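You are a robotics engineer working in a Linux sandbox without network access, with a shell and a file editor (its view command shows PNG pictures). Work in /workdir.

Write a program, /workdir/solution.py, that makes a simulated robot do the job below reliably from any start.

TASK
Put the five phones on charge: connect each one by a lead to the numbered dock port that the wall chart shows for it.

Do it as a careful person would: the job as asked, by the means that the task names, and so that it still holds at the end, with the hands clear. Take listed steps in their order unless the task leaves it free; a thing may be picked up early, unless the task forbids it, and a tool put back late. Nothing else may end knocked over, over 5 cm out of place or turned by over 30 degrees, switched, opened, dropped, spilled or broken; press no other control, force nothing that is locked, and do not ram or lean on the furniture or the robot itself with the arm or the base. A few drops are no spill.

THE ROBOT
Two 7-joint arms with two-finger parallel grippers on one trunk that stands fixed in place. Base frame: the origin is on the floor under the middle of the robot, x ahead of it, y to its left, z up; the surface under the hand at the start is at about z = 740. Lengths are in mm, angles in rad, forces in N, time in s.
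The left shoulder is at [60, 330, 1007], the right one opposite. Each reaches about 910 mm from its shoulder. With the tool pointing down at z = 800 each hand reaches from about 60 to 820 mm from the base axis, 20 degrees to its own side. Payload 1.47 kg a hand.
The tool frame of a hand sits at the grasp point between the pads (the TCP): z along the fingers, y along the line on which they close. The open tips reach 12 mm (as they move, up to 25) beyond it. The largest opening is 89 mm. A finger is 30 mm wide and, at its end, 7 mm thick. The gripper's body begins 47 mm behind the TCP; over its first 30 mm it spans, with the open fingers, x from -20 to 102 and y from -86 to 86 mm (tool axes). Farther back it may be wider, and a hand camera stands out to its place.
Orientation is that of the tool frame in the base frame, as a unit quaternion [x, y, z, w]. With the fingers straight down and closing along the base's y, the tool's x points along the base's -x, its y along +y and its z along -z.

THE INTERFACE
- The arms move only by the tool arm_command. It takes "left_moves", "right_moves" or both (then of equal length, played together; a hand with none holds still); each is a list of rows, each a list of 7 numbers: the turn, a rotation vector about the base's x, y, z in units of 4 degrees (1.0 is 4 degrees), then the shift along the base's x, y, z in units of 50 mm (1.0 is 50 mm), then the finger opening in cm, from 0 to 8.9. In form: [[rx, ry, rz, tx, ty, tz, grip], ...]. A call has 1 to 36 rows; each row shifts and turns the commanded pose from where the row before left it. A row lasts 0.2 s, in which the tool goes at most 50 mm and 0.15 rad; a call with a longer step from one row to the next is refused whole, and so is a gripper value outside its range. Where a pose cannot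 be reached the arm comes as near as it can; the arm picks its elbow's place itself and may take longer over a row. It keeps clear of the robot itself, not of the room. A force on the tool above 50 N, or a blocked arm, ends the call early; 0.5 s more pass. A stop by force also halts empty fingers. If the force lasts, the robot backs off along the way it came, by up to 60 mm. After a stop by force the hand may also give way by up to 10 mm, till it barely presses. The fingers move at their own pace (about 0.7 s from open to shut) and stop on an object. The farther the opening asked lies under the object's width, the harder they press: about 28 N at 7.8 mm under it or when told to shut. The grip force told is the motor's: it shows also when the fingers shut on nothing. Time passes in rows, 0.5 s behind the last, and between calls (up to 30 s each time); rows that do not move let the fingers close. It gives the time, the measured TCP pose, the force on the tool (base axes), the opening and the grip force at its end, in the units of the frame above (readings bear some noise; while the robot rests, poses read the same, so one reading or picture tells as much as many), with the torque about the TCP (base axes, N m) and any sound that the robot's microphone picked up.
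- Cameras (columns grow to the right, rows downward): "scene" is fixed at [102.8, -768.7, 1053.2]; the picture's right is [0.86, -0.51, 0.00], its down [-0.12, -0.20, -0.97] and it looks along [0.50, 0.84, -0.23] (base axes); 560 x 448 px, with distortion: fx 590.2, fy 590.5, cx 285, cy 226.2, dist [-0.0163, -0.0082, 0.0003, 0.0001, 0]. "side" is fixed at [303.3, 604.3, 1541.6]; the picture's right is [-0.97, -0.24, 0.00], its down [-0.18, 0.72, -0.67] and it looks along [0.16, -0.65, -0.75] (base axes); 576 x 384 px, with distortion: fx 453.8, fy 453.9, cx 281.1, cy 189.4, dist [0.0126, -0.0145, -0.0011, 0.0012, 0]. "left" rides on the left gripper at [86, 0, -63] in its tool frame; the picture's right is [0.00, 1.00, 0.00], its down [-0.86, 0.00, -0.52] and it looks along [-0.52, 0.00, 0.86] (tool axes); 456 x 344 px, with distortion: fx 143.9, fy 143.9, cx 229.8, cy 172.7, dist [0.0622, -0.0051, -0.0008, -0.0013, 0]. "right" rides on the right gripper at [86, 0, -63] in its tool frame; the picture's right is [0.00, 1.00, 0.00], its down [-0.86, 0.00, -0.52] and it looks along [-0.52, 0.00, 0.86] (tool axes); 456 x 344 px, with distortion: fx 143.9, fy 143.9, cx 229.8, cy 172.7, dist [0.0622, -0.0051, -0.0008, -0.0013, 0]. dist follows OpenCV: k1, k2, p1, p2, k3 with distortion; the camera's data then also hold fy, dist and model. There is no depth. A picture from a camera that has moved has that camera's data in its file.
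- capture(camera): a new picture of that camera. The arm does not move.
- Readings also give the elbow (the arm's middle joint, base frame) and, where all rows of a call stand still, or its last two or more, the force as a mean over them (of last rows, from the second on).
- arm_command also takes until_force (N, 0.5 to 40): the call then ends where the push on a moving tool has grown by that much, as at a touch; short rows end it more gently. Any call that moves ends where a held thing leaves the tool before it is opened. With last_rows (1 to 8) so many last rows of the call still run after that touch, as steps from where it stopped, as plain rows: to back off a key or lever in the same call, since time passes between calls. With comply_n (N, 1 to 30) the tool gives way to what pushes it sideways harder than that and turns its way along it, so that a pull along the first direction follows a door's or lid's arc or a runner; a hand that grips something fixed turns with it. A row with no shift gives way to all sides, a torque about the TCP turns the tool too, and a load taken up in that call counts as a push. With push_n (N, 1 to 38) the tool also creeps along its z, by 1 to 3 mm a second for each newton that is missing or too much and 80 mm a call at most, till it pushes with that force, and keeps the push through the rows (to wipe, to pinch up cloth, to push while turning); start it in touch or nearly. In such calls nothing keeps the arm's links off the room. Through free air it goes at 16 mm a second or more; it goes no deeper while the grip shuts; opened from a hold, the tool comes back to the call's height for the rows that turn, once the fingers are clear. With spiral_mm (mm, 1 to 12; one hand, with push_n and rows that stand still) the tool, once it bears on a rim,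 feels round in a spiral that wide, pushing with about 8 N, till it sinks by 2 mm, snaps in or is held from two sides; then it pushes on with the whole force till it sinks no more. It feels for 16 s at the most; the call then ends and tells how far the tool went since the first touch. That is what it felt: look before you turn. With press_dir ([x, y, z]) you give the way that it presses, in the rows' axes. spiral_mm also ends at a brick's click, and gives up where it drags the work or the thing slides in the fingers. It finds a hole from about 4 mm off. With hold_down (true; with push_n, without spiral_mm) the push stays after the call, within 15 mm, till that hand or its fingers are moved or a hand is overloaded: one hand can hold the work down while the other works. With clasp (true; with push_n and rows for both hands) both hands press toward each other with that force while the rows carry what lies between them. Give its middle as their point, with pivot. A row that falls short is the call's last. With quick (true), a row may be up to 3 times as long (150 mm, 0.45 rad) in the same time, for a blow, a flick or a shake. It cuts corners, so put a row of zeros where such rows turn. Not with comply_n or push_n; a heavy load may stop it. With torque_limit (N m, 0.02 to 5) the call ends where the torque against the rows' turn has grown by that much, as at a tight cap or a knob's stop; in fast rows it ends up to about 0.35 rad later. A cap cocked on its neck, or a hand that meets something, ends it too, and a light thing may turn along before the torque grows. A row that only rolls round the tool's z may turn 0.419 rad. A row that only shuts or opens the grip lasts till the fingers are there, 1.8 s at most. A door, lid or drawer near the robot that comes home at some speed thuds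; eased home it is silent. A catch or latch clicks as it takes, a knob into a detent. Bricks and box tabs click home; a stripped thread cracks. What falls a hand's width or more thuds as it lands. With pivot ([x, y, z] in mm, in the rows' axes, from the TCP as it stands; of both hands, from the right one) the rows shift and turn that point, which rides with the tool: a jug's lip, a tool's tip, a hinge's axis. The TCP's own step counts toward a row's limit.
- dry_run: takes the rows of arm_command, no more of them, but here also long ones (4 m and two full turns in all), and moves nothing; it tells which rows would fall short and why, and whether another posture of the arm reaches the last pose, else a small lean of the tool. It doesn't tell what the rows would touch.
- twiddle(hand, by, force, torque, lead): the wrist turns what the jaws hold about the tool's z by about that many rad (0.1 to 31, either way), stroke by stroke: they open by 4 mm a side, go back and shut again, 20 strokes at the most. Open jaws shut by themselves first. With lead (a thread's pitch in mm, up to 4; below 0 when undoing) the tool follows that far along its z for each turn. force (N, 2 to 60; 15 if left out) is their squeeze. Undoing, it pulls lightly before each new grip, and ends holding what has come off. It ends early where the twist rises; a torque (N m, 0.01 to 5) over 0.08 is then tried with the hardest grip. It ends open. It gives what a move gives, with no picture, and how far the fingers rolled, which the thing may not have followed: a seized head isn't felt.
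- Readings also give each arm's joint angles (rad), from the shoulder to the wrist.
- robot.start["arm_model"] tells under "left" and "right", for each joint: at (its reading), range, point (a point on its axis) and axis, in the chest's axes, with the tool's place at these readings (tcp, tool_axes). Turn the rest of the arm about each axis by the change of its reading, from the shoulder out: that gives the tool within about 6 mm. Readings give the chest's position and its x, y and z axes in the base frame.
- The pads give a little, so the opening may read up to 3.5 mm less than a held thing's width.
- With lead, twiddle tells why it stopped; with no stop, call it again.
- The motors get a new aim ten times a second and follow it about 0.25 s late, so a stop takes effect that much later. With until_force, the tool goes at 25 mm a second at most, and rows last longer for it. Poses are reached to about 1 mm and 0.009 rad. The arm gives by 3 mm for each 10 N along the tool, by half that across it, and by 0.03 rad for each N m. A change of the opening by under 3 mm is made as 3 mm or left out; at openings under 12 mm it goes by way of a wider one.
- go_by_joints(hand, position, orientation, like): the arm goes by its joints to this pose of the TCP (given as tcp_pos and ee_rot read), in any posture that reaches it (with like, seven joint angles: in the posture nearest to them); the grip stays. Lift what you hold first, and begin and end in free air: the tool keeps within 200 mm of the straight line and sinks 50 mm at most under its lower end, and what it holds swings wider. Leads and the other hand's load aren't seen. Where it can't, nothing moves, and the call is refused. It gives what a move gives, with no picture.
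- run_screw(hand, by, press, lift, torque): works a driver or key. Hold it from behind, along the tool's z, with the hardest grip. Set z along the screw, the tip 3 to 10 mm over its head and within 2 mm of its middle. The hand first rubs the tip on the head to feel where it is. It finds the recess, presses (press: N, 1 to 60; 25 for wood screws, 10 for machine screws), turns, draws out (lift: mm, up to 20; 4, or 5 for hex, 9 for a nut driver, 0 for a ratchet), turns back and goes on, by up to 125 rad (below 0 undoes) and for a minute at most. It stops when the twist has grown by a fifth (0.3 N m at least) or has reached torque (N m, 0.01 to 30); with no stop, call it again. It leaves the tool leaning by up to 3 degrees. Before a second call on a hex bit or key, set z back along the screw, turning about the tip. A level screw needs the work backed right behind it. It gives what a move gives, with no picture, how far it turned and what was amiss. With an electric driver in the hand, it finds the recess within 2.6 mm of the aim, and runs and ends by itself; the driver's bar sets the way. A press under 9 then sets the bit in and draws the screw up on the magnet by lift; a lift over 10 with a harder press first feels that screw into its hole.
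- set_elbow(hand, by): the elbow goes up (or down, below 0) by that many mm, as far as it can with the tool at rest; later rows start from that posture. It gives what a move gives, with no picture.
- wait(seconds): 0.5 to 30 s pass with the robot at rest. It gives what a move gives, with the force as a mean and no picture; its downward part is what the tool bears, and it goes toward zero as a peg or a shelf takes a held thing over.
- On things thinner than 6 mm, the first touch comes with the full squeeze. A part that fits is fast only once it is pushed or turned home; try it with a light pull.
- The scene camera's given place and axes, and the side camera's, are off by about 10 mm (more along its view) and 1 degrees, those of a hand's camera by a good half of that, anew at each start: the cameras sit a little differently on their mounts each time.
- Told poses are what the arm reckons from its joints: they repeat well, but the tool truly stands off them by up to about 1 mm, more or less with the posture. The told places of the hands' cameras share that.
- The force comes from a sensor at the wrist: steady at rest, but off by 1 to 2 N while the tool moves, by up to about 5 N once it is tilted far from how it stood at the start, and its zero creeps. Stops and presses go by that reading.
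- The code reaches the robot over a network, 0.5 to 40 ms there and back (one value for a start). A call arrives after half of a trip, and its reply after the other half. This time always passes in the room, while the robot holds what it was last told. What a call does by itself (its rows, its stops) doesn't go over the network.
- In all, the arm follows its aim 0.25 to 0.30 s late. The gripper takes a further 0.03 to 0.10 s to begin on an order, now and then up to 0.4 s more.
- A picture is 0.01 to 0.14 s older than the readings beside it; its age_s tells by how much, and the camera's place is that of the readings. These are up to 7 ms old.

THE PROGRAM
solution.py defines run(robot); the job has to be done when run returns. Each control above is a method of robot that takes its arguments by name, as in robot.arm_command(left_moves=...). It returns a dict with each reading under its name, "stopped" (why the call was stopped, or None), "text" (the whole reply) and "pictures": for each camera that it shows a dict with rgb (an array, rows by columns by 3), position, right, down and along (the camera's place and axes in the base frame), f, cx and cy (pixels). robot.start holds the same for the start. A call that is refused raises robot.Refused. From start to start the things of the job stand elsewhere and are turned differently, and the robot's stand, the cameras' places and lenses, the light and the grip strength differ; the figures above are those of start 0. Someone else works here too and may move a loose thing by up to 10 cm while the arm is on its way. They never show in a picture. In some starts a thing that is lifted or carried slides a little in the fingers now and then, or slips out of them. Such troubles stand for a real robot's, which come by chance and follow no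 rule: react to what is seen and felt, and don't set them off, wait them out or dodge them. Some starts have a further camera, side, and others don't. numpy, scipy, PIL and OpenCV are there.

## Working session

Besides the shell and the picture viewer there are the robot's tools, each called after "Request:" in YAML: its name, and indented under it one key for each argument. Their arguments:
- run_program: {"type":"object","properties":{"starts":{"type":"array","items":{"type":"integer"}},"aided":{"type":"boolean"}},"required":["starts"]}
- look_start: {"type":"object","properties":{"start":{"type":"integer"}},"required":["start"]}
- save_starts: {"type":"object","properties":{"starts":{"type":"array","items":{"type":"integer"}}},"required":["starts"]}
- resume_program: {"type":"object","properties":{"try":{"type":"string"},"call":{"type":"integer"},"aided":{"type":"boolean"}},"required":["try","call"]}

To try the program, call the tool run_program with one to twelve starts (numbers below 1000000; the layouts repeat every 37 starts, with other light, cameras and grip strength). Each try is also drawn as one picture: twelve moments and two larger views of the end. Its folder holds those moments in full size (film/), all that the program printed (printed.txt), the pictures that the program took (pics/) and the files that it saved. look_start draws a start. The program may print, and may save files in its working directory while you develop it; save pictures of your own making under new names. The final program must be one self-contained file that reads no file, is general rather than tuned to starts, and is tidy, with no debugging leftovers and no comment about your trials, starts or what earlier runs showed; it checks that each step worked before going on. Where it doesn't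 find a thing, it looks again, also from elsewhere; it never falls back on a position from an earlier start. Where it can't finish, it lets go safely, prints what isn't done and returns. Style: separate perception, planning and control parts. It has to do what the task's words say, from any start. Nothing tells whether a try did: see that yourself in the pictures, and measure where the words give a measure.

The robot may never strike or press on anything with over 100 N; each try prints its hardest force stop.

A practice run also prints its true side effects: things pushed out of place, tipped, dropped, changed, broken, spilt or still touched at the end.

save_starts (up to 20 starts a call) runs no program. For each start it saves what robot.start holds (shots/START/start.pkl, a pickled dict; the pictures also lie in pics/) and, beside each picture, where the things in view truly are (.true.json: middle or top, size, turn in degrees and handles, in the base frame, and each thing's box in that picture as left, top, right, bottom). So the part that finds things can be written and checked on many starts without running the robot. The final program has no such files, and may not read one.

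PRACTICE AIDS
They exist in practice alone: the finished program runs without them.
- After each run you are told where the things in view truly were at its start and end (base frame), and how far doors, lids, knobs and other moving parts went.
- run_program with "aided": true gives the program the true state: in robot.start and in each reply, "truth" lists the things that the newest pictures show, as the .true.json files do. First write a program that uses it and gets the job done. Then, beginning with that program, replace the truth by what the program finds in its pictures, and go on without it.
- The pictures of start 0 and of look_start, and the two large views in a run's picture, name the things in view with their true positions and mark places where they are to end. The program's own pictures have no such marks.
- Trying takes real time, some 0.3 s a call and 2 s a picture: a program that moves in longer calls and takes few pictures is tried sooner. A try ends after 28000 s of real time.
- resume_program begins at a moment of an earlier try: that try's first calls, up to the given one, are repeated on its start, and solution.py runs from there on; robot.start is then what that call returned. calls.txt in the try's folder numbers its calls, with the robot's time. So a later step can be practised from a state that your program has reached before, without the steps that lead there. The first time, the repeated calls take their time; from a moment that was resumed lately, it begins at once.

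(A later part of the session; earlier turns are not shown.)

```bash
cd /workdir; mkdir -p tmp; cat > tools.py <<'E'
import pickle, json, glob, numpy as np, cv2
def load(n): return pickle.load(open(f'/workdir/shots/{n}/start.pkl','rb'))
def truth(n):
    d={}
    for f in glob.glob(f'/workdir/shots/{n}/pics/*.true.json'):
        for t in json.load(open(f))['things']: d[t['name']]=t
    return d
def save(name,rgb,s=1):
    if s!=1: rgb=cv2.resize(rgb,None,fx=s,fy=s,interpolation=cv2.INTER_CUBIC)
    cv2.imwrite(f'/workdir/tmp/{name}.png',rgb[...,::-1] if rgb.ndim==3 else rgb)
E
python3 -c "
from tools import *
s=load(0)
for c,p in s['pictures'].items(): save('s0_'+c,p['rgb'],3)
for n in range(37):
    s=load(n); t=truth(n)
    print(n,list(s['pictures']),s['left_tcp_pos'],s['right_tcp_pos'],s['chest position'],np.round(s['pictures']['scene']['position']))
    for k,v in t.items():
        if 'lead' not in k: print('    ',k,v.get('centre'),v.get('size'),v.get('yaw'),v.get('foot_top_z'))
" | head -150
```

```text
0 ['scene', 'right', 'left', 'side'] [361.5, 150.6, 1086.5] [440.6, -141.2, 1021.6] [-0.3, 0.1, 1006.8] [ 103. -769. 1053.]
     wide white plug [423.0, 270.0, 744.0] [16.0, 9.0, 44.0] -85.0 [740.0, 749.0]
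     slim white plug [426.0, 218.0, 744.0] [12.0, 8.0, 38.0] -97.0 [740.0, 748.0]
     wide black plug [427.0, 170.0, 744.0] [16.0, 9.0, 44.0] -106.0 [740.0, 749.0]
     slim black plug [407.0, 120.0, 744.0] [12.0, 8.0, 38.0] -110.0 [740.0, 748.0]
     wide purple plug [419.0, 25.0, 744.0] [16.0, 9.0, 44.0] -111.0 [740.0, 749.0]
     slim purple plug [399.0, -26.0, 744.0] [12.0, 8.0, 38.0] -111.0 [740.0, 748.0]
     wide pink plug [447.0, -76.0, 744.0] [16.0, 9.0, 44.0] -87.0 [740.0, 749.0]
     slim pink plug [450.0, -130.0, 744.0] [12.0, 8.0, 38.0] -87.0 [740.0, 748.0]
     wide grey plug [383.0, -153.0, 744.0] [16.0, 9.0, 44.0] -91.0 [740.0, 749.0]
     round grey plug [385.0, -207.0, 744.0] [9.0, 9.0, 46.0] -91.0 [740.0, 749.0]
     yellow cased phone [560.0, -167.0, 789.0] [52.0, 120.0, 14.0] -90.0 [782.0, 796.0]
1 ['scene', 'right', 'left', 'side'] [474.0, 413.4, 1009.1] [462.6, -17.8, 1013.3] [0.1, -0.0, 1007.0] [ 725.  553. 1628.]
     wide white plug [440.0, 326.0, 744.0] [16.0, 9.0, 44.0] -103.0 [740.0, 749.0]
     slim white plug [428.0, 273.0, 744.0] [12.0, 8.0, 38.0] -103.0 [740.0, 748.0]
     wide black plug [492.0, 253.0, 744.0] [16.0, 9.0, 44.0] -105.0 [740.0, 749.0]
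     slim black plug [478.0, 201.0, 744.0] [12.0, 8.0, 38.0] -105.0 [740.0, 748.0]
     wide purple plug [478.0, 151.0, 744.0] [16.0, 9.0, 44.0] -86.0 [740.0, 749.0]
     slim purple plug [482.0, 97.0, 744.0] [12.0, 8.0, 38.0] -86.0 [740.0, 748.0]
     wide pink plug [467.0, 35.0, 744.0] [16.0, 9.0, 44.0] -96.0 [740.0, 749.0]
     slim pink plug [461.0, -19.0, 744.0] [12.0, 8.0, 38.0] -96.0 [740.0, 748.0]
     wide grey plug [471.0, -104.0, 744.0] [16.0, 9.0, 44.0] -112.0 [740.0, 749.0]
     round grey plug [455.0, -155.0, 744.0] [9.0, 9.0, 46.0] -112.0 [740.0, 749.0]
     yellow cased phone [610.0, -67.0, 789.0] [52.0, 120.0, 14.0] -90.0 [782.0, 796.0]
2 ['scene', 'right', 'left', 'side'] [383.0, 81.9, 1096.0] [410.0, -342.2, 1056.4] [0.0, -0.2, 1007.0] [ 123. -760. 1362.]
     wide white plug [422.0, 154.0, 744.0] [16.0, 9.0, 44.0] -77.0 [740.0, 749.0]
     slim white plug [421.0, 99.0, 744.0] [12.0, 8.0, 38.0] -81.0 [740.0, 748.0]
     wide black plug [389.0, 37.0, 744.0] [16.0, 9.0, 44.0] -100.0 [740.0, 749.0]
     slim black plug [379.0, -16.0, 744.0] [12.0, 8.0, 38.0] -105.0 [740.0, 748.0]
     wide purple plug [444.0, -26.0, 744.0] [16.0, 9.0, 44.0] -76.0 [740.0, 749.0]
     slim purple plug [453.0, -80.0, 744.0] [12.0, 8.0, 38.0] -80.0 [740.0, 748.0]
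     wide pink plug [382.0, -155.0, 745.0] [16.0, 9.0, 44.0] -124.0 [740.0, 749.0]
     slim pink plug [367.0, -210.0, 744.0] [12.0, 8.0, 38.0] -117.0 [740.0, 748.0]
     wide grey plug [375.0, -263.0, 744.0] [16.0, 9.0, 44.0] -97.0 [740.0, 749.0]
     round grey plug [372.0, -317.0, 744.0] [9.0, 9.0, 46.0] -97.0 [740.0, 749.0]
     yellow cased phone [560.0, -267.0, 789.0] [52.0, 120.0, 14.0] -90.0 [782.0, 796.0]
3 ['scene', 'right', 'left', 'side'] [429.2, 173.0, 1078.4] [425.2, -183.1, 1018.4] [0.0, -0.1, 1007.0] [ 309.  684. 1455.]
     wide white plug [378.0, 293.0, 744.0] [16.0, 9.0, 44.0] -66.0 [740.0, 749.0]
     slim white plug [421.0, 251.0, 744.0] [12.0, 8.0, 38.0] -69.0 [740.0, 748.0]
     wide black plug [403.0, 143.0, 744.0] [16.0, 9.0, 44.0] -109.0 [740.0, 749.0]
     slim black plug [382.0, 95.0, 744.0] [12.0, 8.0, 38.0] -116.0 [740.0, 748.0]
     wide purple plug [440.0, 23.0, 744.0] [16.0, 9.0, 44.0] -77.0 [740.0, 749.0]
     slim purple plug [451.0, -30.0, 744.0] [12.0, 8.0, 38.0] -77.0 [740.0, 748.0]
     wide pink plug [434.0, -76.0, 744.0] [16.0, 9.0, 44.0] -75.0 [740.0, 749.0]
     slim pink plug [448.0, -128.0, 744.0] [12.0, 8.0, 38.0] -75.0 [740.0, 748.0]
     wide grey plug [420.0, -187.0, 744.0] [16.0, 9.0, 44.0] -71.0 [740.0, 749.0]
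     round grey plug [442.0, -237.0, 744.0] [9.0, 9.0, 46.0] -71.0 [740.0, 749.0]
     yellow cased phone [560.0, -167.0, 789.0] [52.0, 120.0, 14.0] -90.0 [782.0, 796.0]
4 ['scene', 'right', 'left', 'side'] [405.1, 224.2, 1036.3] [383.7, -79.4, 1106.6] [-0.0, 0.2, 1007.1] [ 433. -587. 1487.]
     wide white plug [496.0, 331.0, 744.0] [16.0, 9.0, 44.0] -123.0 [740.0, 749.0]
     slim white plug [467.0, 286.0, 744.0] [12.0, 8.0, 38.0] -123.0 [740.0, 748.0]
     wide black plug [478.0, 203.0, 744.0] [16.0, 9.0, 44.0] -93.0 [740.0, 749.0]
     slim black plug [475.0, 149.0, 744.0] [12.0, 8.0, 38.0] -93.0 [740.0, 748.0]
     wide purple plug [493.0, 78.0, 744.0] [16.0, 9.0, 44.0] -84.0 [740.0, 749.0]
     slim purple plug [499.0, 25.0, 744.0] [12.0, 8.0, 38.0] -84.0 [740.0, 748.0]
     wide pink plug [507.0, -29.0, 744.0] [16.0, 9.0, 44.0] -86.0 [740.0, 749.0]
     slim pink plug [511.0, -83.0, 744.0] [12.0, 8.0, 38.0] -86.0 [740.0, 748.0]
     wide grey plug [459.0, -130.0, 744.0] [16.0, 9.0, 44.0] -78.0 [740.0, 749.0]
     round grey plug [474.0, -182.0, 744.0] [9.0, 9.0, 46.0] -78.0 [740.0, 749.0]
     screen spray [312.0, 367.0, 793.0] [34.0, 34.0, 106.0] -90.0 [740.0, 846.0]
5 ['scene', 'right', 'left', 'side'] [359.9, 154.6, 1102.6] [361.1, -150.8, 1084.0] [-0.1, 0.0, 1006.9] [ -17. -673. 1050.]
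     wide white plug [447.0, 263.0, 744.0] [16.0, 9.0, 44.0] -61.0 [740.0, 749.0]
     slim white plug [476.0, 217.0, 744.0] [12.0, 8.0, 38.0] -61.0 [740.0, 748.0]
     wide black plug [444.0, 118.0, 744.0] [16.0, 9.0, 44.0] -104.0 [740.0, 749.0]
     slim black plug [426.0, 68.0, 744.0] [12.0, 8.0, 38.0] -109.0 [740.0, 748.0]
     wide purple plug [485.0, 63.0, 744.0] [16.0, 9.0, 44.0] -75.0 [740.0, 749.0]
     slim purple plug [499.0, 11.0, 744.0] [12.0, 8.0, 38.0] -75.0 [740.0, 748.0]
     wide pink plug [468.0, -68.0, 744.0] [16.0, 9.0, 44.0] -75.0 [740.0, 749.0]
     slim pink plug [482.0, -120.0, 744.0] [12.0, 8.0, 38.0] -75.0 [740.0, 748.0]
     wide grey plug [458.0, -212.0, 744.0] [16.0, 9.0, 44.0] -74.0 [740.0, 749.0]
     round grey plug [477.0, -263.0, 744.0] [9.0, 9.0, 46.0] -74.0 [740.0, 749.0]
     screen spray [312.0, 317.0, 793.0] [34.0, 34.0, 106.0] -90.0 [740.0, 846.0]
6 ['scene', 'right', 'left', 'side'] [426.1, 181.4, 1034.3] [358.1, -158.0, 1088.1] [-0.0, 0.2, 1006.9] [  24. -712. 1140.]
     wide white plug [420.0, 248.0, 744.0] [16.0, 9.0, 44.0] -86.0 [740.0, 749.0]
     slim white plug [424.0, 194.0, 744.0] [12.0, 8.0, 38.0] -86.0 [740.0, 748.0]
     wide black plug [389.0, 132.0, 744.0] [16.0, 9.0, 44.0] -93.0 [740.0, 749.0]
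     slim black plug [386.0, 78.0, 744.0] [12.0, 8.0, 38.0] -93.0 [740.0, 748.0]
     wide purple plug [446.0, 57.0, 744.0] [16.0, 9.0, 44.0] -114.0 [740.0, 749.0]
     slim purple plug [425.0, 7.0, 744.0] [12.0, 8.0, 38.0] -114.0 [740.0, 748.0]
     wide pink plug [386.0, -79.0, 744.0] [16.0, 9.0, 44.0] -69.0 [740.0, 749.0]
     slim pink plug [386.0, -134.0, 744.0] [12.0, 8.0, 38.0] -70.0 [740.0, 748.0]
     wide grey plug [363.0, -180.0, 744.0] [16.0, 9.0, 44.0] -92.0 [740.0, 749.0]
     round grey plug [373.0, -234.0, 744.0] [9.0, 9.0, 46.0] -90.0 [740.0, 749.0]
     red cased phone [582.0, 145.0, 789.0] [78.0, 164.0, 14.0] -90.0 [782.0, 796.0]
7 ['scene', 'right', 'left', 'side'] [432.3, 165.8, 1007.2] [433.0, -163.1, 1027.0] [0.0, 0.0, 1007.1] [  44.  629. 1389.]
     wide white plug [439.0, 267.0, 744.0] [16.0, 9.0, 44.0] -89.0 [740.0, 749.0]
     slim white plug [439.0, 213.0, 744.0] [12.0, 8.0, 38.0] -89.0 [740.0, 748.0]
     wide black plug [411.0, 156.0, 744.0] [16.0, 9.0, 44.0] -75.0 [740.0, 749.0]
     slim black plug [425.0, 104.0, 744.0] [12.0, 8.0, 38.0] -75.0 [740.0, 748.0]
     wide purple plug [446.0, 23.0, 744.0] [16.0, 9.0, 44.0] -84.0 [740.0, 749.0]
     slim purple plug [451.0, -3.0, 744.0] [12.0, 8.0, 38.0] -83.0 [740.0, 748.0]
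     wide pink plug [450.0, -67.0, 744.0] [16.0, 9.0, 44.0] -96.0 [740.0, 749.0]
     slim pink plug [440.0, -119.0, 744.0] [12.0, 8.0, 38.0] -102.0 [740.0, 748.0]
     wide grey plug [436.0, -188.0, 744.0] [16.0, 9.0, 44.0] -121.0 [740.0, 749.0]
     round grey plug [411.0, -236.0, 744.0] [9.0, 9.0, 46.0] -121.0 [740.0, 749.0]
     red cased phone [582.0, 145.0, 789.0] [78.0, 164.0, 14.0] -90.0 [782.0, 796.0]
8 ['scene', 'right', 'left', 'side'] [376.5, 269.5, 1106.9] [443.9, -130.7, 1009.1] [-0.2, -0.1, 1007.0] [ 187.  704. 1422.]
     wide white plug [463.0, 290.0, 744.0] [16.0, 9.0, 44.0] -83.0 [740.0, 749.0]
     slim white plug [470.0, 236.0, 744.0] [12.0, 8.0, 38.0] -83.0 [740.0, 748.0]
     wide black plug [486.0, 185.0, 744.0] [16.0, 9.0, 44.0] -70.0 [740.0, 749.0]
     slim black plug [504.0, 134.0, 744.0] [12.0, 8.0, 38.0] -70.0 [740.0, 748.0]
     wide purple plug [472.0, 74.0, 744.0] [16.0, 9.0, 44.0] -76.0 [740.0, 749.0]
     slim purple plug [470.0, 27.0, 744.0] [12.0, 8.0, 38.0] -77.0 [740.0, 748.0]
     wide pink plug [442.0, -22.0, 744.0] [16.0, 9.0, 44.0] -96.0 [740.0, 749.0]
     slim pink plug [445.0, -72.0, 744.0] [12.0, 8.0, 38.0] -94.0 [740.0, 748.0]
     wide grey plug [475.0, -131.0, 744.0] [16.0, 9.0, 44.0] -107.0 [740.0, 749.0]
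     round grey plug [463.0, -184.0, 744.0] [9.0, 9.0, 46.0] -107.0 [740.0, 749.0]
     yellow cased phone [610.0, -117.0, 789.0] [52.0, 120.0, 14.0] -90.0 [782.0, 796.0]
9 ['scene', 'right', 'left', 'side'] [433.5, 162.3, 1021.0] [444.5, -129.0, 997.8] [0.0, -0.1, 1007.0] [ -10.  623. 1202.]
     wide white plug [531.0, 250.0, 744.0] [16.0, 9.0, 44.0] -93.0 [740.0, 749.0]
     slim white plug [528.0, 196.0, 744.0] [12.0, 8.0, 38.0] -93.0 [740.0, 748.0]
     wide black plug [496.0, 117.0, 744.0] [16.0, 9.0, 44.0] -113.0 [740.0, 749.0]
     slim black plug [475.0, 67.0, 744.0] [12.0, 8.0, 38.0] -113.0 [740.0, 748.0]
     wide purple plug [554.0, 26.0, 744.0] [16.0, 9.0, 44.0] -105.0 [740.0, 749.0]
     slim purple plug [540.0, -26.0, 744.0] [12.0, 8.0, 38.0] -105.0 [740.0, 748.0]
     wide pink plug [499.0, -78.0, 744.0] [16.0, 9.0, 44.0] -111.0 [740.0, 749.0]
     slim pink plug [480.0, -129.0, 744.0] [12.0, 8.0, 38.0] -111.0 [740.0, 748.0]
     wide grey plug [457.0, -184.0, 744.0] [16.0, 9.0, 44.0] -61.0 [740.0, 749.0]
     round grey plug [486.0, -230.0, 744.0] [9.0, 9.0, 46.0] -61.0 [740.0, 749.0]
     screen spray [362.0, 317.0, 793.0] [34.0, 34.0, 106.0] -90.0 [740.0, 846.0]
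10 ['scene', 'right', 'left', 'side'] [435.4, 157.3, 1062.0] [399.6, -233.6, 1088.6] [0.1, 0.1, 1007.2] [ 457. -775. 1360.]
     wide white plug [463.0, 141.0, 745.0] [16.0, 9.0, 44.0] -91.0 [740.0, 751.0]
     slim white plug [461.0, 92.0, 744.0] [12.0, 8.0, 38.0] -91.0 [740.0, 749.0]
     wide black plug [530.0, 96.0, 744.0] [16.0, 9.0, 44.0] -113.0 [740.0, 749.0]
     slim black plug [508.0, 46.0, 744.0] [12.0, 8.0, 38.0] -115.0 [740.0, 748.0]
     wide purple plug [536.0, -15.0, 744.0] [16.0, 9.0, 44.0] -68.0 [740.0, 749.0]
     slim purple plug [556.0, -65.0, 744.0] [12.0, 8.0, 38.0] -68.0 [740.0, 748.0]
     wide pink plug [473.0, -31.0, 744.0] [16.0, 9.0, 44.0] -77.0 [740.0, 749.0]
     slim pink plug [485.0, -84.0, 744.0] [12.0, 8.0, 38.0] -77.0 [740.0, 748.0]
     wide grey plug [445.0, -212.0, 744.0] [16.0, 9.0, 44.0] -53.0 [740.0, 749.0]
     round grey plug [482.0, -253.0, 744.0] [9.0, 9.0, 46.0] -53.0 [740.0, 749.0]
     screen spray [362.0, 267.0, 793.0] [34.0, 34.0, 106.0] -90.0 [740.0, 846.0]
11 ['scene', 'right', 'left', 'side'] [407.8, 218.6, 1055.5] [375.7, -112.0, 1065.3] [0.1, 0.1, 1007.0] [ 111. -767. 1084.]
     wide white plug [385.0, 271.0, 744.0] [16.0, 9.0, 44.0] -108.0 [740.0, 749.0]
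     slim white plug [368.0, 220.0, 744.0] [12.0, 8.0, 38.0] -108.0 [740.0, 748.0]
     wide black plug [426.0, 138.0, 744.0] [16.0, 9.0, 44.0] -82.0 [740.0, 749.0]
     slim black plug [435.0, 85.0, 744.0] [12.0, 8.0, 38.0] -82.0 [740.0, 748.0]
     wide purple plug [439.0, 31.0, 744.0] [16.0, 9.0, 44.0] -98.0 [740.0, 749.0]
     slim purple plug [431.0, -23.0, 744.0] [12.0, 8.0, 38.0] -98.0 [740.0, 748.0]
     wide pink plug [430.0, -74.0, 744.0] [16.0, 9.0, 44.0] -69.0 [740.0, 749.0]
     slim pink plug [450.0, -124.0, 744.0] [12.0, 8.0, 38.0] -69.0 [740.0, 748.0]
     wide grey plug [425.0, -219.0, 744.0] [16.0, 9.0, 44.0] -77.0 [740.0, 749.0]
     round grey plug [441.0, -271.0, 744.0] [9.0, 9.0, 46.0] -77.0 [740.0, 749.0]
     blue cased phone [582.0, 249.0, 789.0] [78.0, 164.0, 14.0] -90.0 [782.0, 796.0]
12 ['scene', 'right', 'left', 'side'] [460.1, 318.9, 1016.3] [457.9, -65.5, 1030.2] [0.2, -0.1, 1007.2] [  55. -629. 1268.]
     wide white plug [389.0, 322.0, 744.0] [16.0, 9.0, 44.0] -100.0 [740.0, 749.0]
     slim white plug [380.0, 268.0, 744.0] [12.0, 8.0, 38.0] -100.0 [740.0, 748.0]
     wide black plug [397.0, 210.0, 744.0] [16.0, 9.0, 44.0] -94.0 [740.0, 749.0]
     slim black plug [394.0, 156.0, 744.0] [12.0, 8.0, 38.0] -94.0 [740.0, 748.0]
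     wide purple plug [404.0, 89.0, 744.0] [16.0, 9.0, 44.0] -76.0 [740.0, 749.0]Traceback (most recent call last):
  File "<string>", line 9, in <module>
    if 'lead' not in k: print('    ',k,v.get('centre'),v.get('size'),v.get('yaw'),v.get('foot_top_z'))
                        ~~~~~^^^^^^^^^^^^^^^^^^^^^^^^^^^^^^^^^^^^^^^^^^^^^^^^^^^^^^^^^^^^^^^^^^^^^^^^^
BrokenPipeError: [Errno 32] Broken pipe
```

View /workdir/tmp/s0_scene.png

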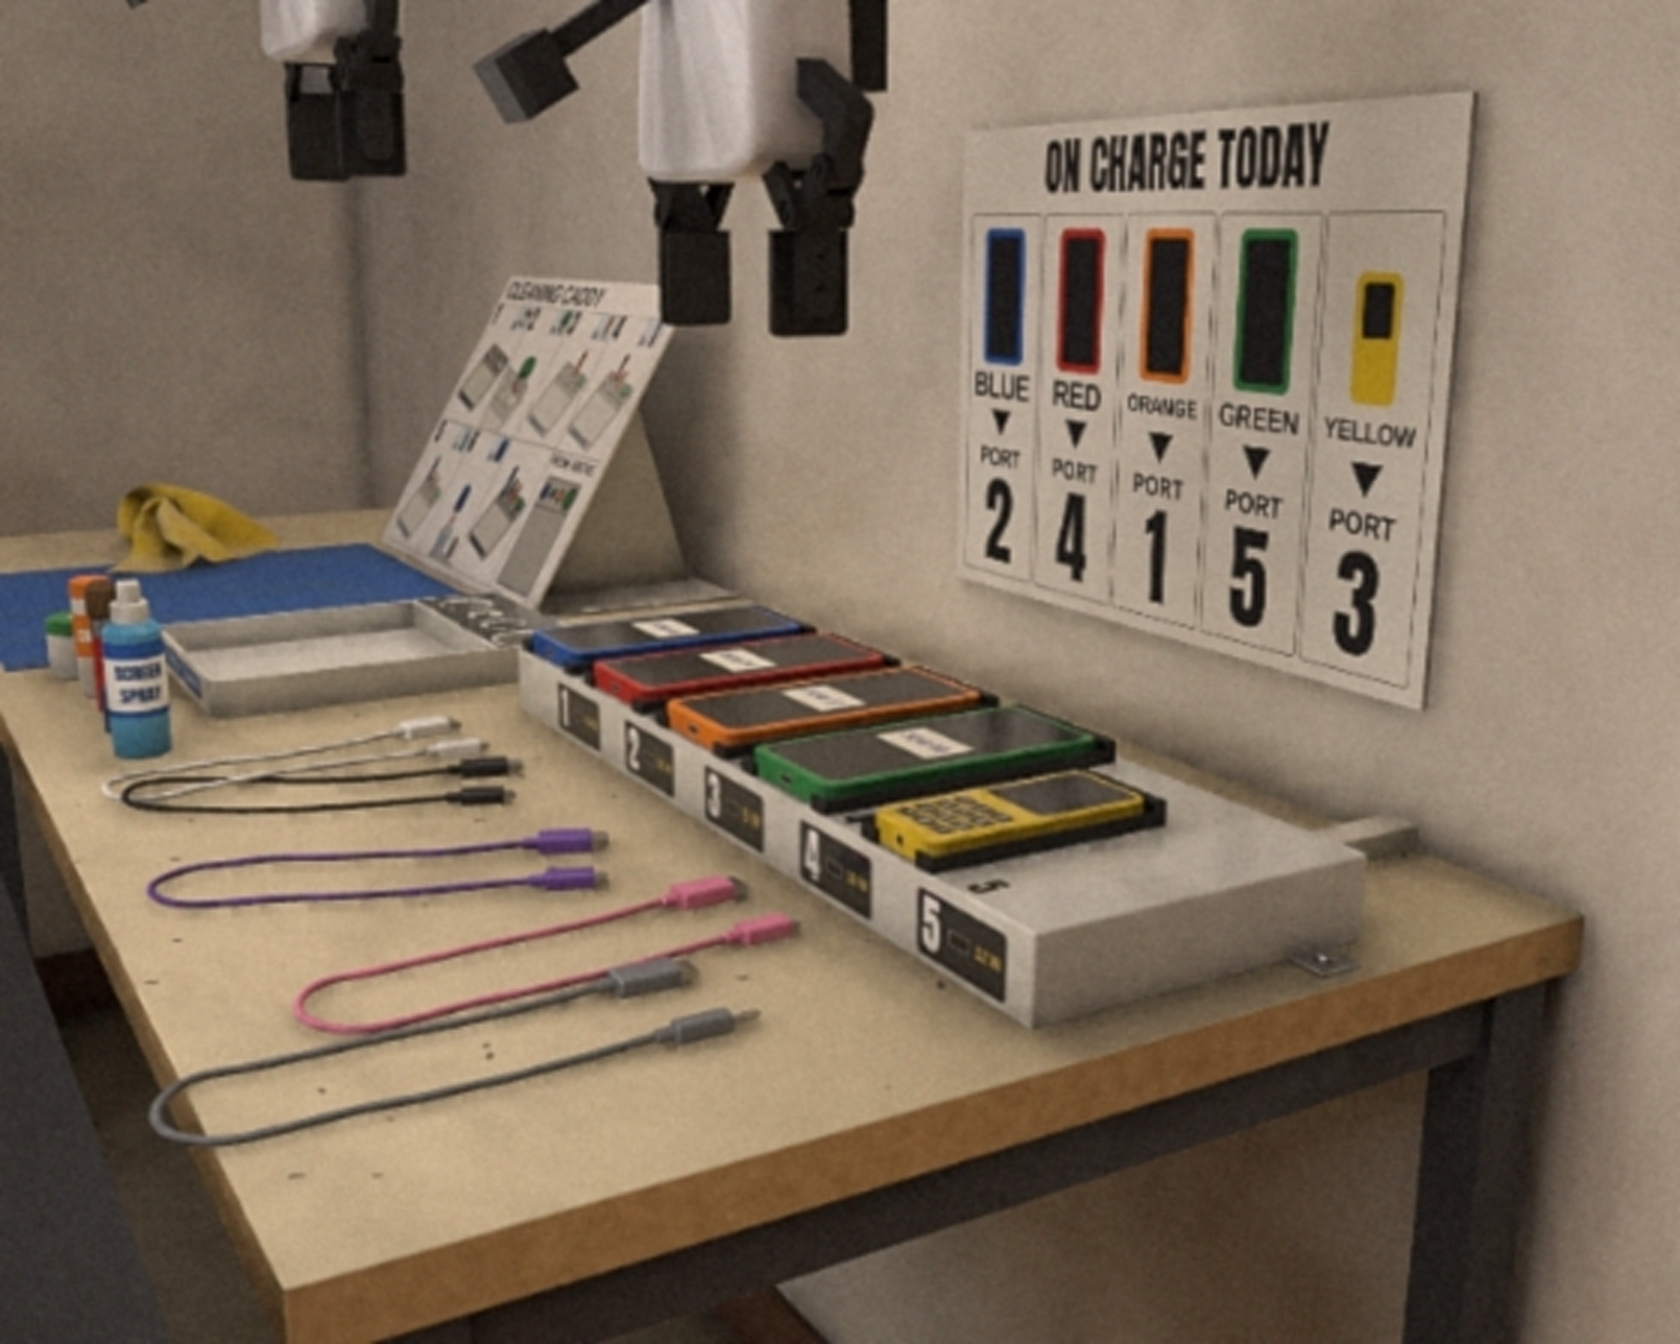

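View /workdir/tmp/s0_side.png

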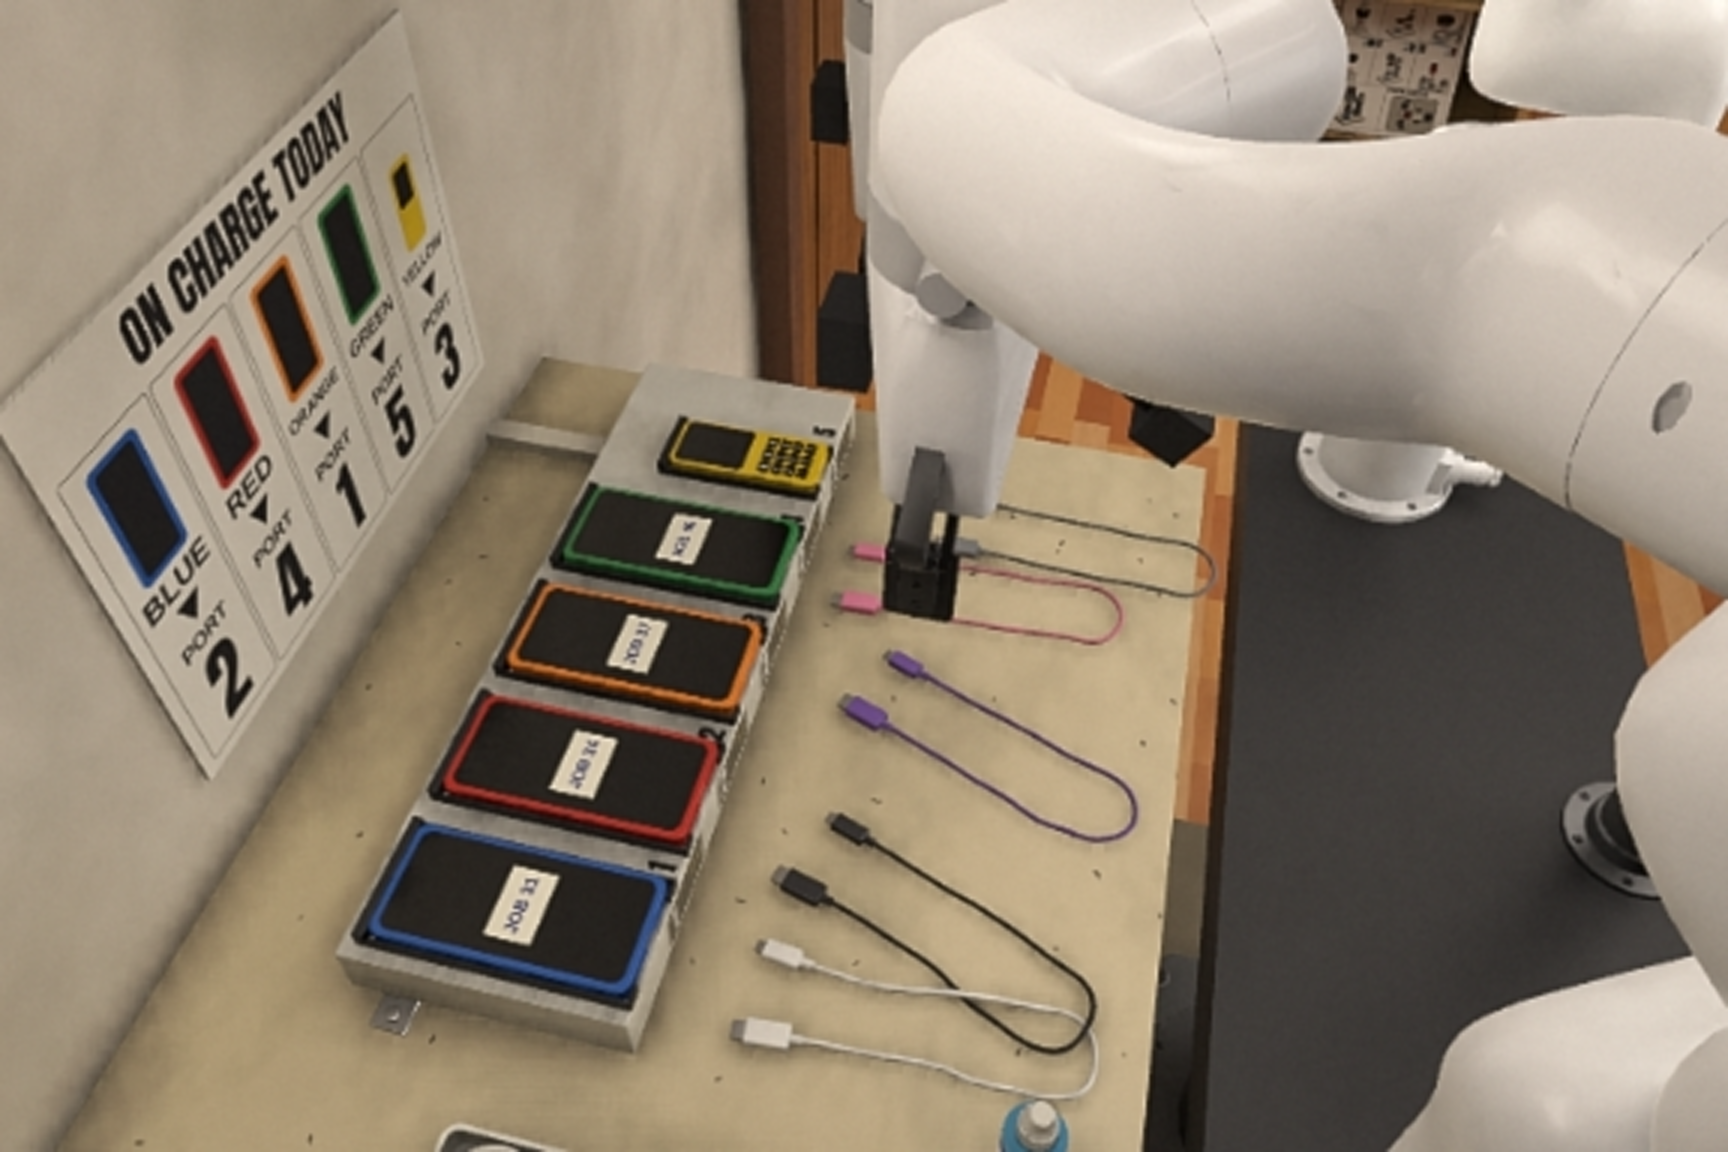

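View /workdir/tmp/s0_right.png

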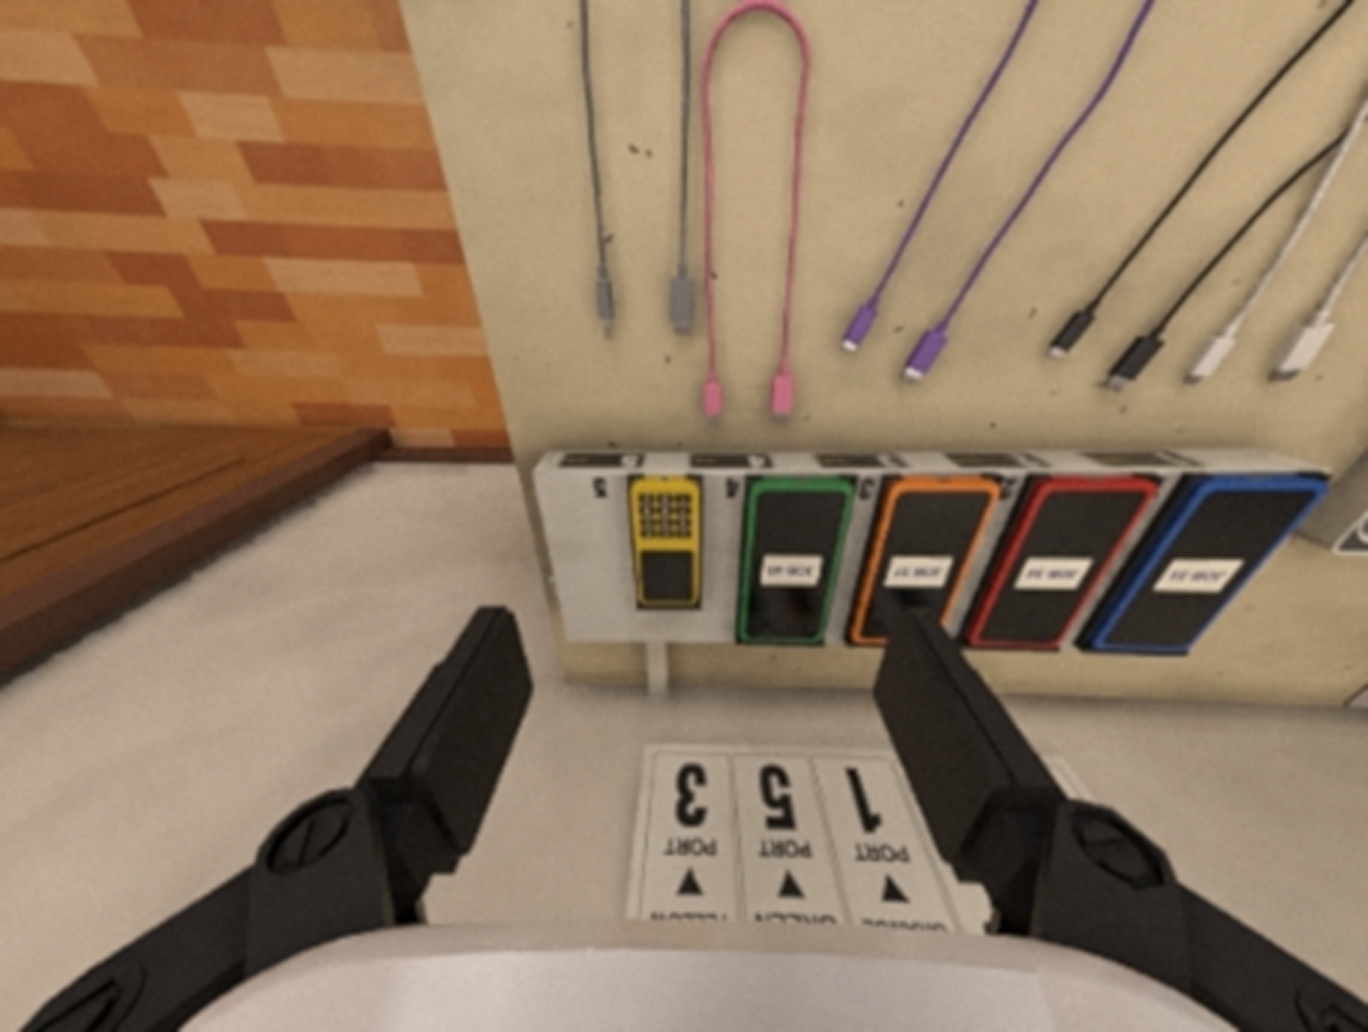

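```bash
cd /workdir; python3 -c "
from tools import *
for n in range(37):
    s=load(n); t=truth(n)
    print(n,'side' in s['pictures'],[ (k,v.get('centre'),v.get('yaw')) for k,v in t.items() if 'lead' not in k and 'plug' not in k], [k for k in t if 'round' in k], s['pictures']['right']['f'],s['pictures']['right']['rgb'].shape,s['pictures']['scene']['rgb'].shape)
for j in range(4):
    ims=[]
    for n in range(j*9+1,j*9+10):
        im=cv2.resize(load(n)['pictures']['scene']['rgb'],(560,448)).copy(); cv2.putText(im,str(n),(5,25),0,1,(255,0,0),2); ims.append(im)
    save(f'm{j}',np.vstack([np.hstack(ims[i*3:i*3+3]) for i in range(3)]))
"
```

```text
0 True [('yellow cased phone', [560.0, -167.0, 789.0], -90.0)] ['round grey plug'] 143.9 (344, 456, 3) (448, 560, 3)
1 True [('yellow cased phone', [610.0, -67.0, 789.0], -90.0)] ['round grey plug'] 143.9 (344, 456, 3) (448, 560, 3)
2 True [('yellow cased phone', [560.0, -267.0, 789.0], -90.0)] ['round grey plug'] 143.9 (344, 456, 3) (448, 560, 3)
3 True [('yellow cased phone', [560.0, -167.0, 789.0], -90.0)] ['round grey plug'] 143.9 (344, 456, 3) (448, 560, 3)
4 True [('screen spray', [312.0, 367.0, 793.0], -90.0)] ['round grey plug'] 143.9 (344, 456, 3) (448, 560, 3)
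5 True [('screen spray', [312.0, 317.0, 793.0], -90.0)] ['round grey plug'] 143.9 (344, 456, 3) (448, 560, 3)
6 True [('red cased phone', [582.0, 145.0, 789.0], -90.0)] ['round grey plug'] 143.9 (344, 456, 3) (448, 560, 3)
7 True [('red cased phone', [582.0, 145.0, 789.0], -90.0)] ['round grey plug'] 143.9 (344, 456, 3) (448, 560, 3)
8 True [('yellow cased phone', [610.0, -117.0, 789.0], -90.0)] ['round grey plug'] 143.9 (344, 456, 3) (448, 560, 3)
9 True [('screen spray', [362.0, 317.0, 793.0], -90.0)] ['round grey plug'] 143.9 (344, 456, 3) (448, 560, 3)
10 True [('screen spray', [362.0, 267.0, 793.0], -90.0)] ['round grey plug'] 143.9 (344, 456, 3) (448, 560, 3)
11 True [('blue cased phone', [582.0, 249.0, 789.0], -90.0)] ['round grey plug'] 143.9 (344, 456, 3) (448, 560, 3)
12 True [('blue cased phone', [582.0, 299.0, 789.0], -90.0)] ['round grey plug'] 143.9 (344, 456, 3) (448, 560, 3)
13 True [('screen spray', [362.0, 267.0, 793.0], -90.0)] ['round grey plug'] 143.9 (344, 456, 3) (448, 560, 3)
14 True [('red cased phone', [682.0, 45.0, 789.0], -90.0)] ['round grey plug'] 143.9 (344, 456, 3) (448, 560, 3)
15 True [('yellow cased phone', [560.0, -117.0, 789.0], -90.0)] ['round grey plug'] 143.9 (344, 456, 3) (448, 560, 3)
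16 True [('yellow cased phone', [560.0, -167.0, 789.0], -90.0)] ['round grey plug'] 143.9 (344, 456, 3) (448, 560, 3)
17 True [('red cased phone', [582.0, 145.0, 789.0], -90.0)] ['round grey plug'] 143.9 (344, 456, 3) (448, 560, 3)
18 True [('blue cased phone', [582.0, 249.0, 789.0], -90.0)] ['round grey plug'] 143.9 (344, 456, 3) (448, 560, 3)
19 True [('screen spray', [312.0, 367.0, 793.0], -90.0)] ['round grey plug'] 143.9 (344, 456, 3) (448, 560, 3)
20 True [('red cased phone', [582.0, 145.0, 789.0], -90.0)] ['round grey plug'] 143.9 (344, 456, 3) (448, 560, 3)
21 True [('yellow cased phone', [660.0, -117.0, 789.0], -90.0)] ['round grey plug'] 143.9 (344, 456, 3) (448, 560, 3)
22 True [('blue cased phone', [582.0, 299.0, 789.0], -90.0)] ['round grey plug'] 143.9 (344, 456, 3) (448, 560, 3)
23 True [('screen spray', [312.0, 267.0, 793.0], -90.0)] ['round grey plug'] 143.9 (344, 456, 3) (448, 560, 3)
24 True [('yellow cased phone', [560.0, -67.0, 789.0], -90.0)] ['round grey plug'] 143.9 (344, 456, 3) (448, 560, 3)
25 True [('red cased phone', [582.0, 95.0, 789.0], -90.0)] ['round grey plug'] 143.9 (344, 456, 3) (448, 560, 3)
26 True [('blue cased phone', [582.0, 149.0, 789.0], -90.0)] ['round grey plug'] 143.9 (344, 456, 3) (448, 560, 3)
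27 True [('yellow cased phone', [610.0, -167.0, 789.0], -90.0)] ['round grey plug'] 143.9 (344, 456, 3) (448, 560, 3)
28 True [('blue cased phone', [582.0, 249.0, 789.0], -90.0)] ['round grey plug'] 143.9 (344, 456, 3) (448, 560, 3)
29 True [('yellow cased phone', [560.0, -167.0, 789.0], -90.0)] ['round grey plug'] 143.9 (344, 456, 3) (448, 560, 3)
30 True [('yellow cased phone', [560.0, -167.0, 789.0], -90.0)] ['round grey plug'] 143.9 (344, 456, 3) (448, 560, 3)
31 True [('yellow cased phone', [560.0, -217.0, 789.0], -90.0)] ['round grey plug'] 143.9 (344, 456, 3) (448, 560, 3)
32 True [('yellow cased phone', [610.0, -67.0, 789.0], -90.0)] ['round grey plug'] 143.9 (344, 456, 3) (448, 560, 3)
33 True [('yellow cased phone', [560.0, -167.0, 789.0], -90.0)] ['round grey plug'] 143.9 (344, 456, 3) (448, 560, 3)
34 True [('yellow cased phone', [560.0, -167.0, 789.0], -90.0)] ['round grey plug'] 143.9 (344, 456, 3) (448, 560, 3)
35 True [('yellow cased phone', [560.0, -67.0, 789.0], -90.0)] ['round grey plug'] 143.9 (344, 456, 3) (448, 560, 3)
36 True [('yellow cased phone', [560.0, -217.0, 789.0], -90.0)] ['round grey plug'] 143.9 (344, 456, 3) (448, 560, 3)
```

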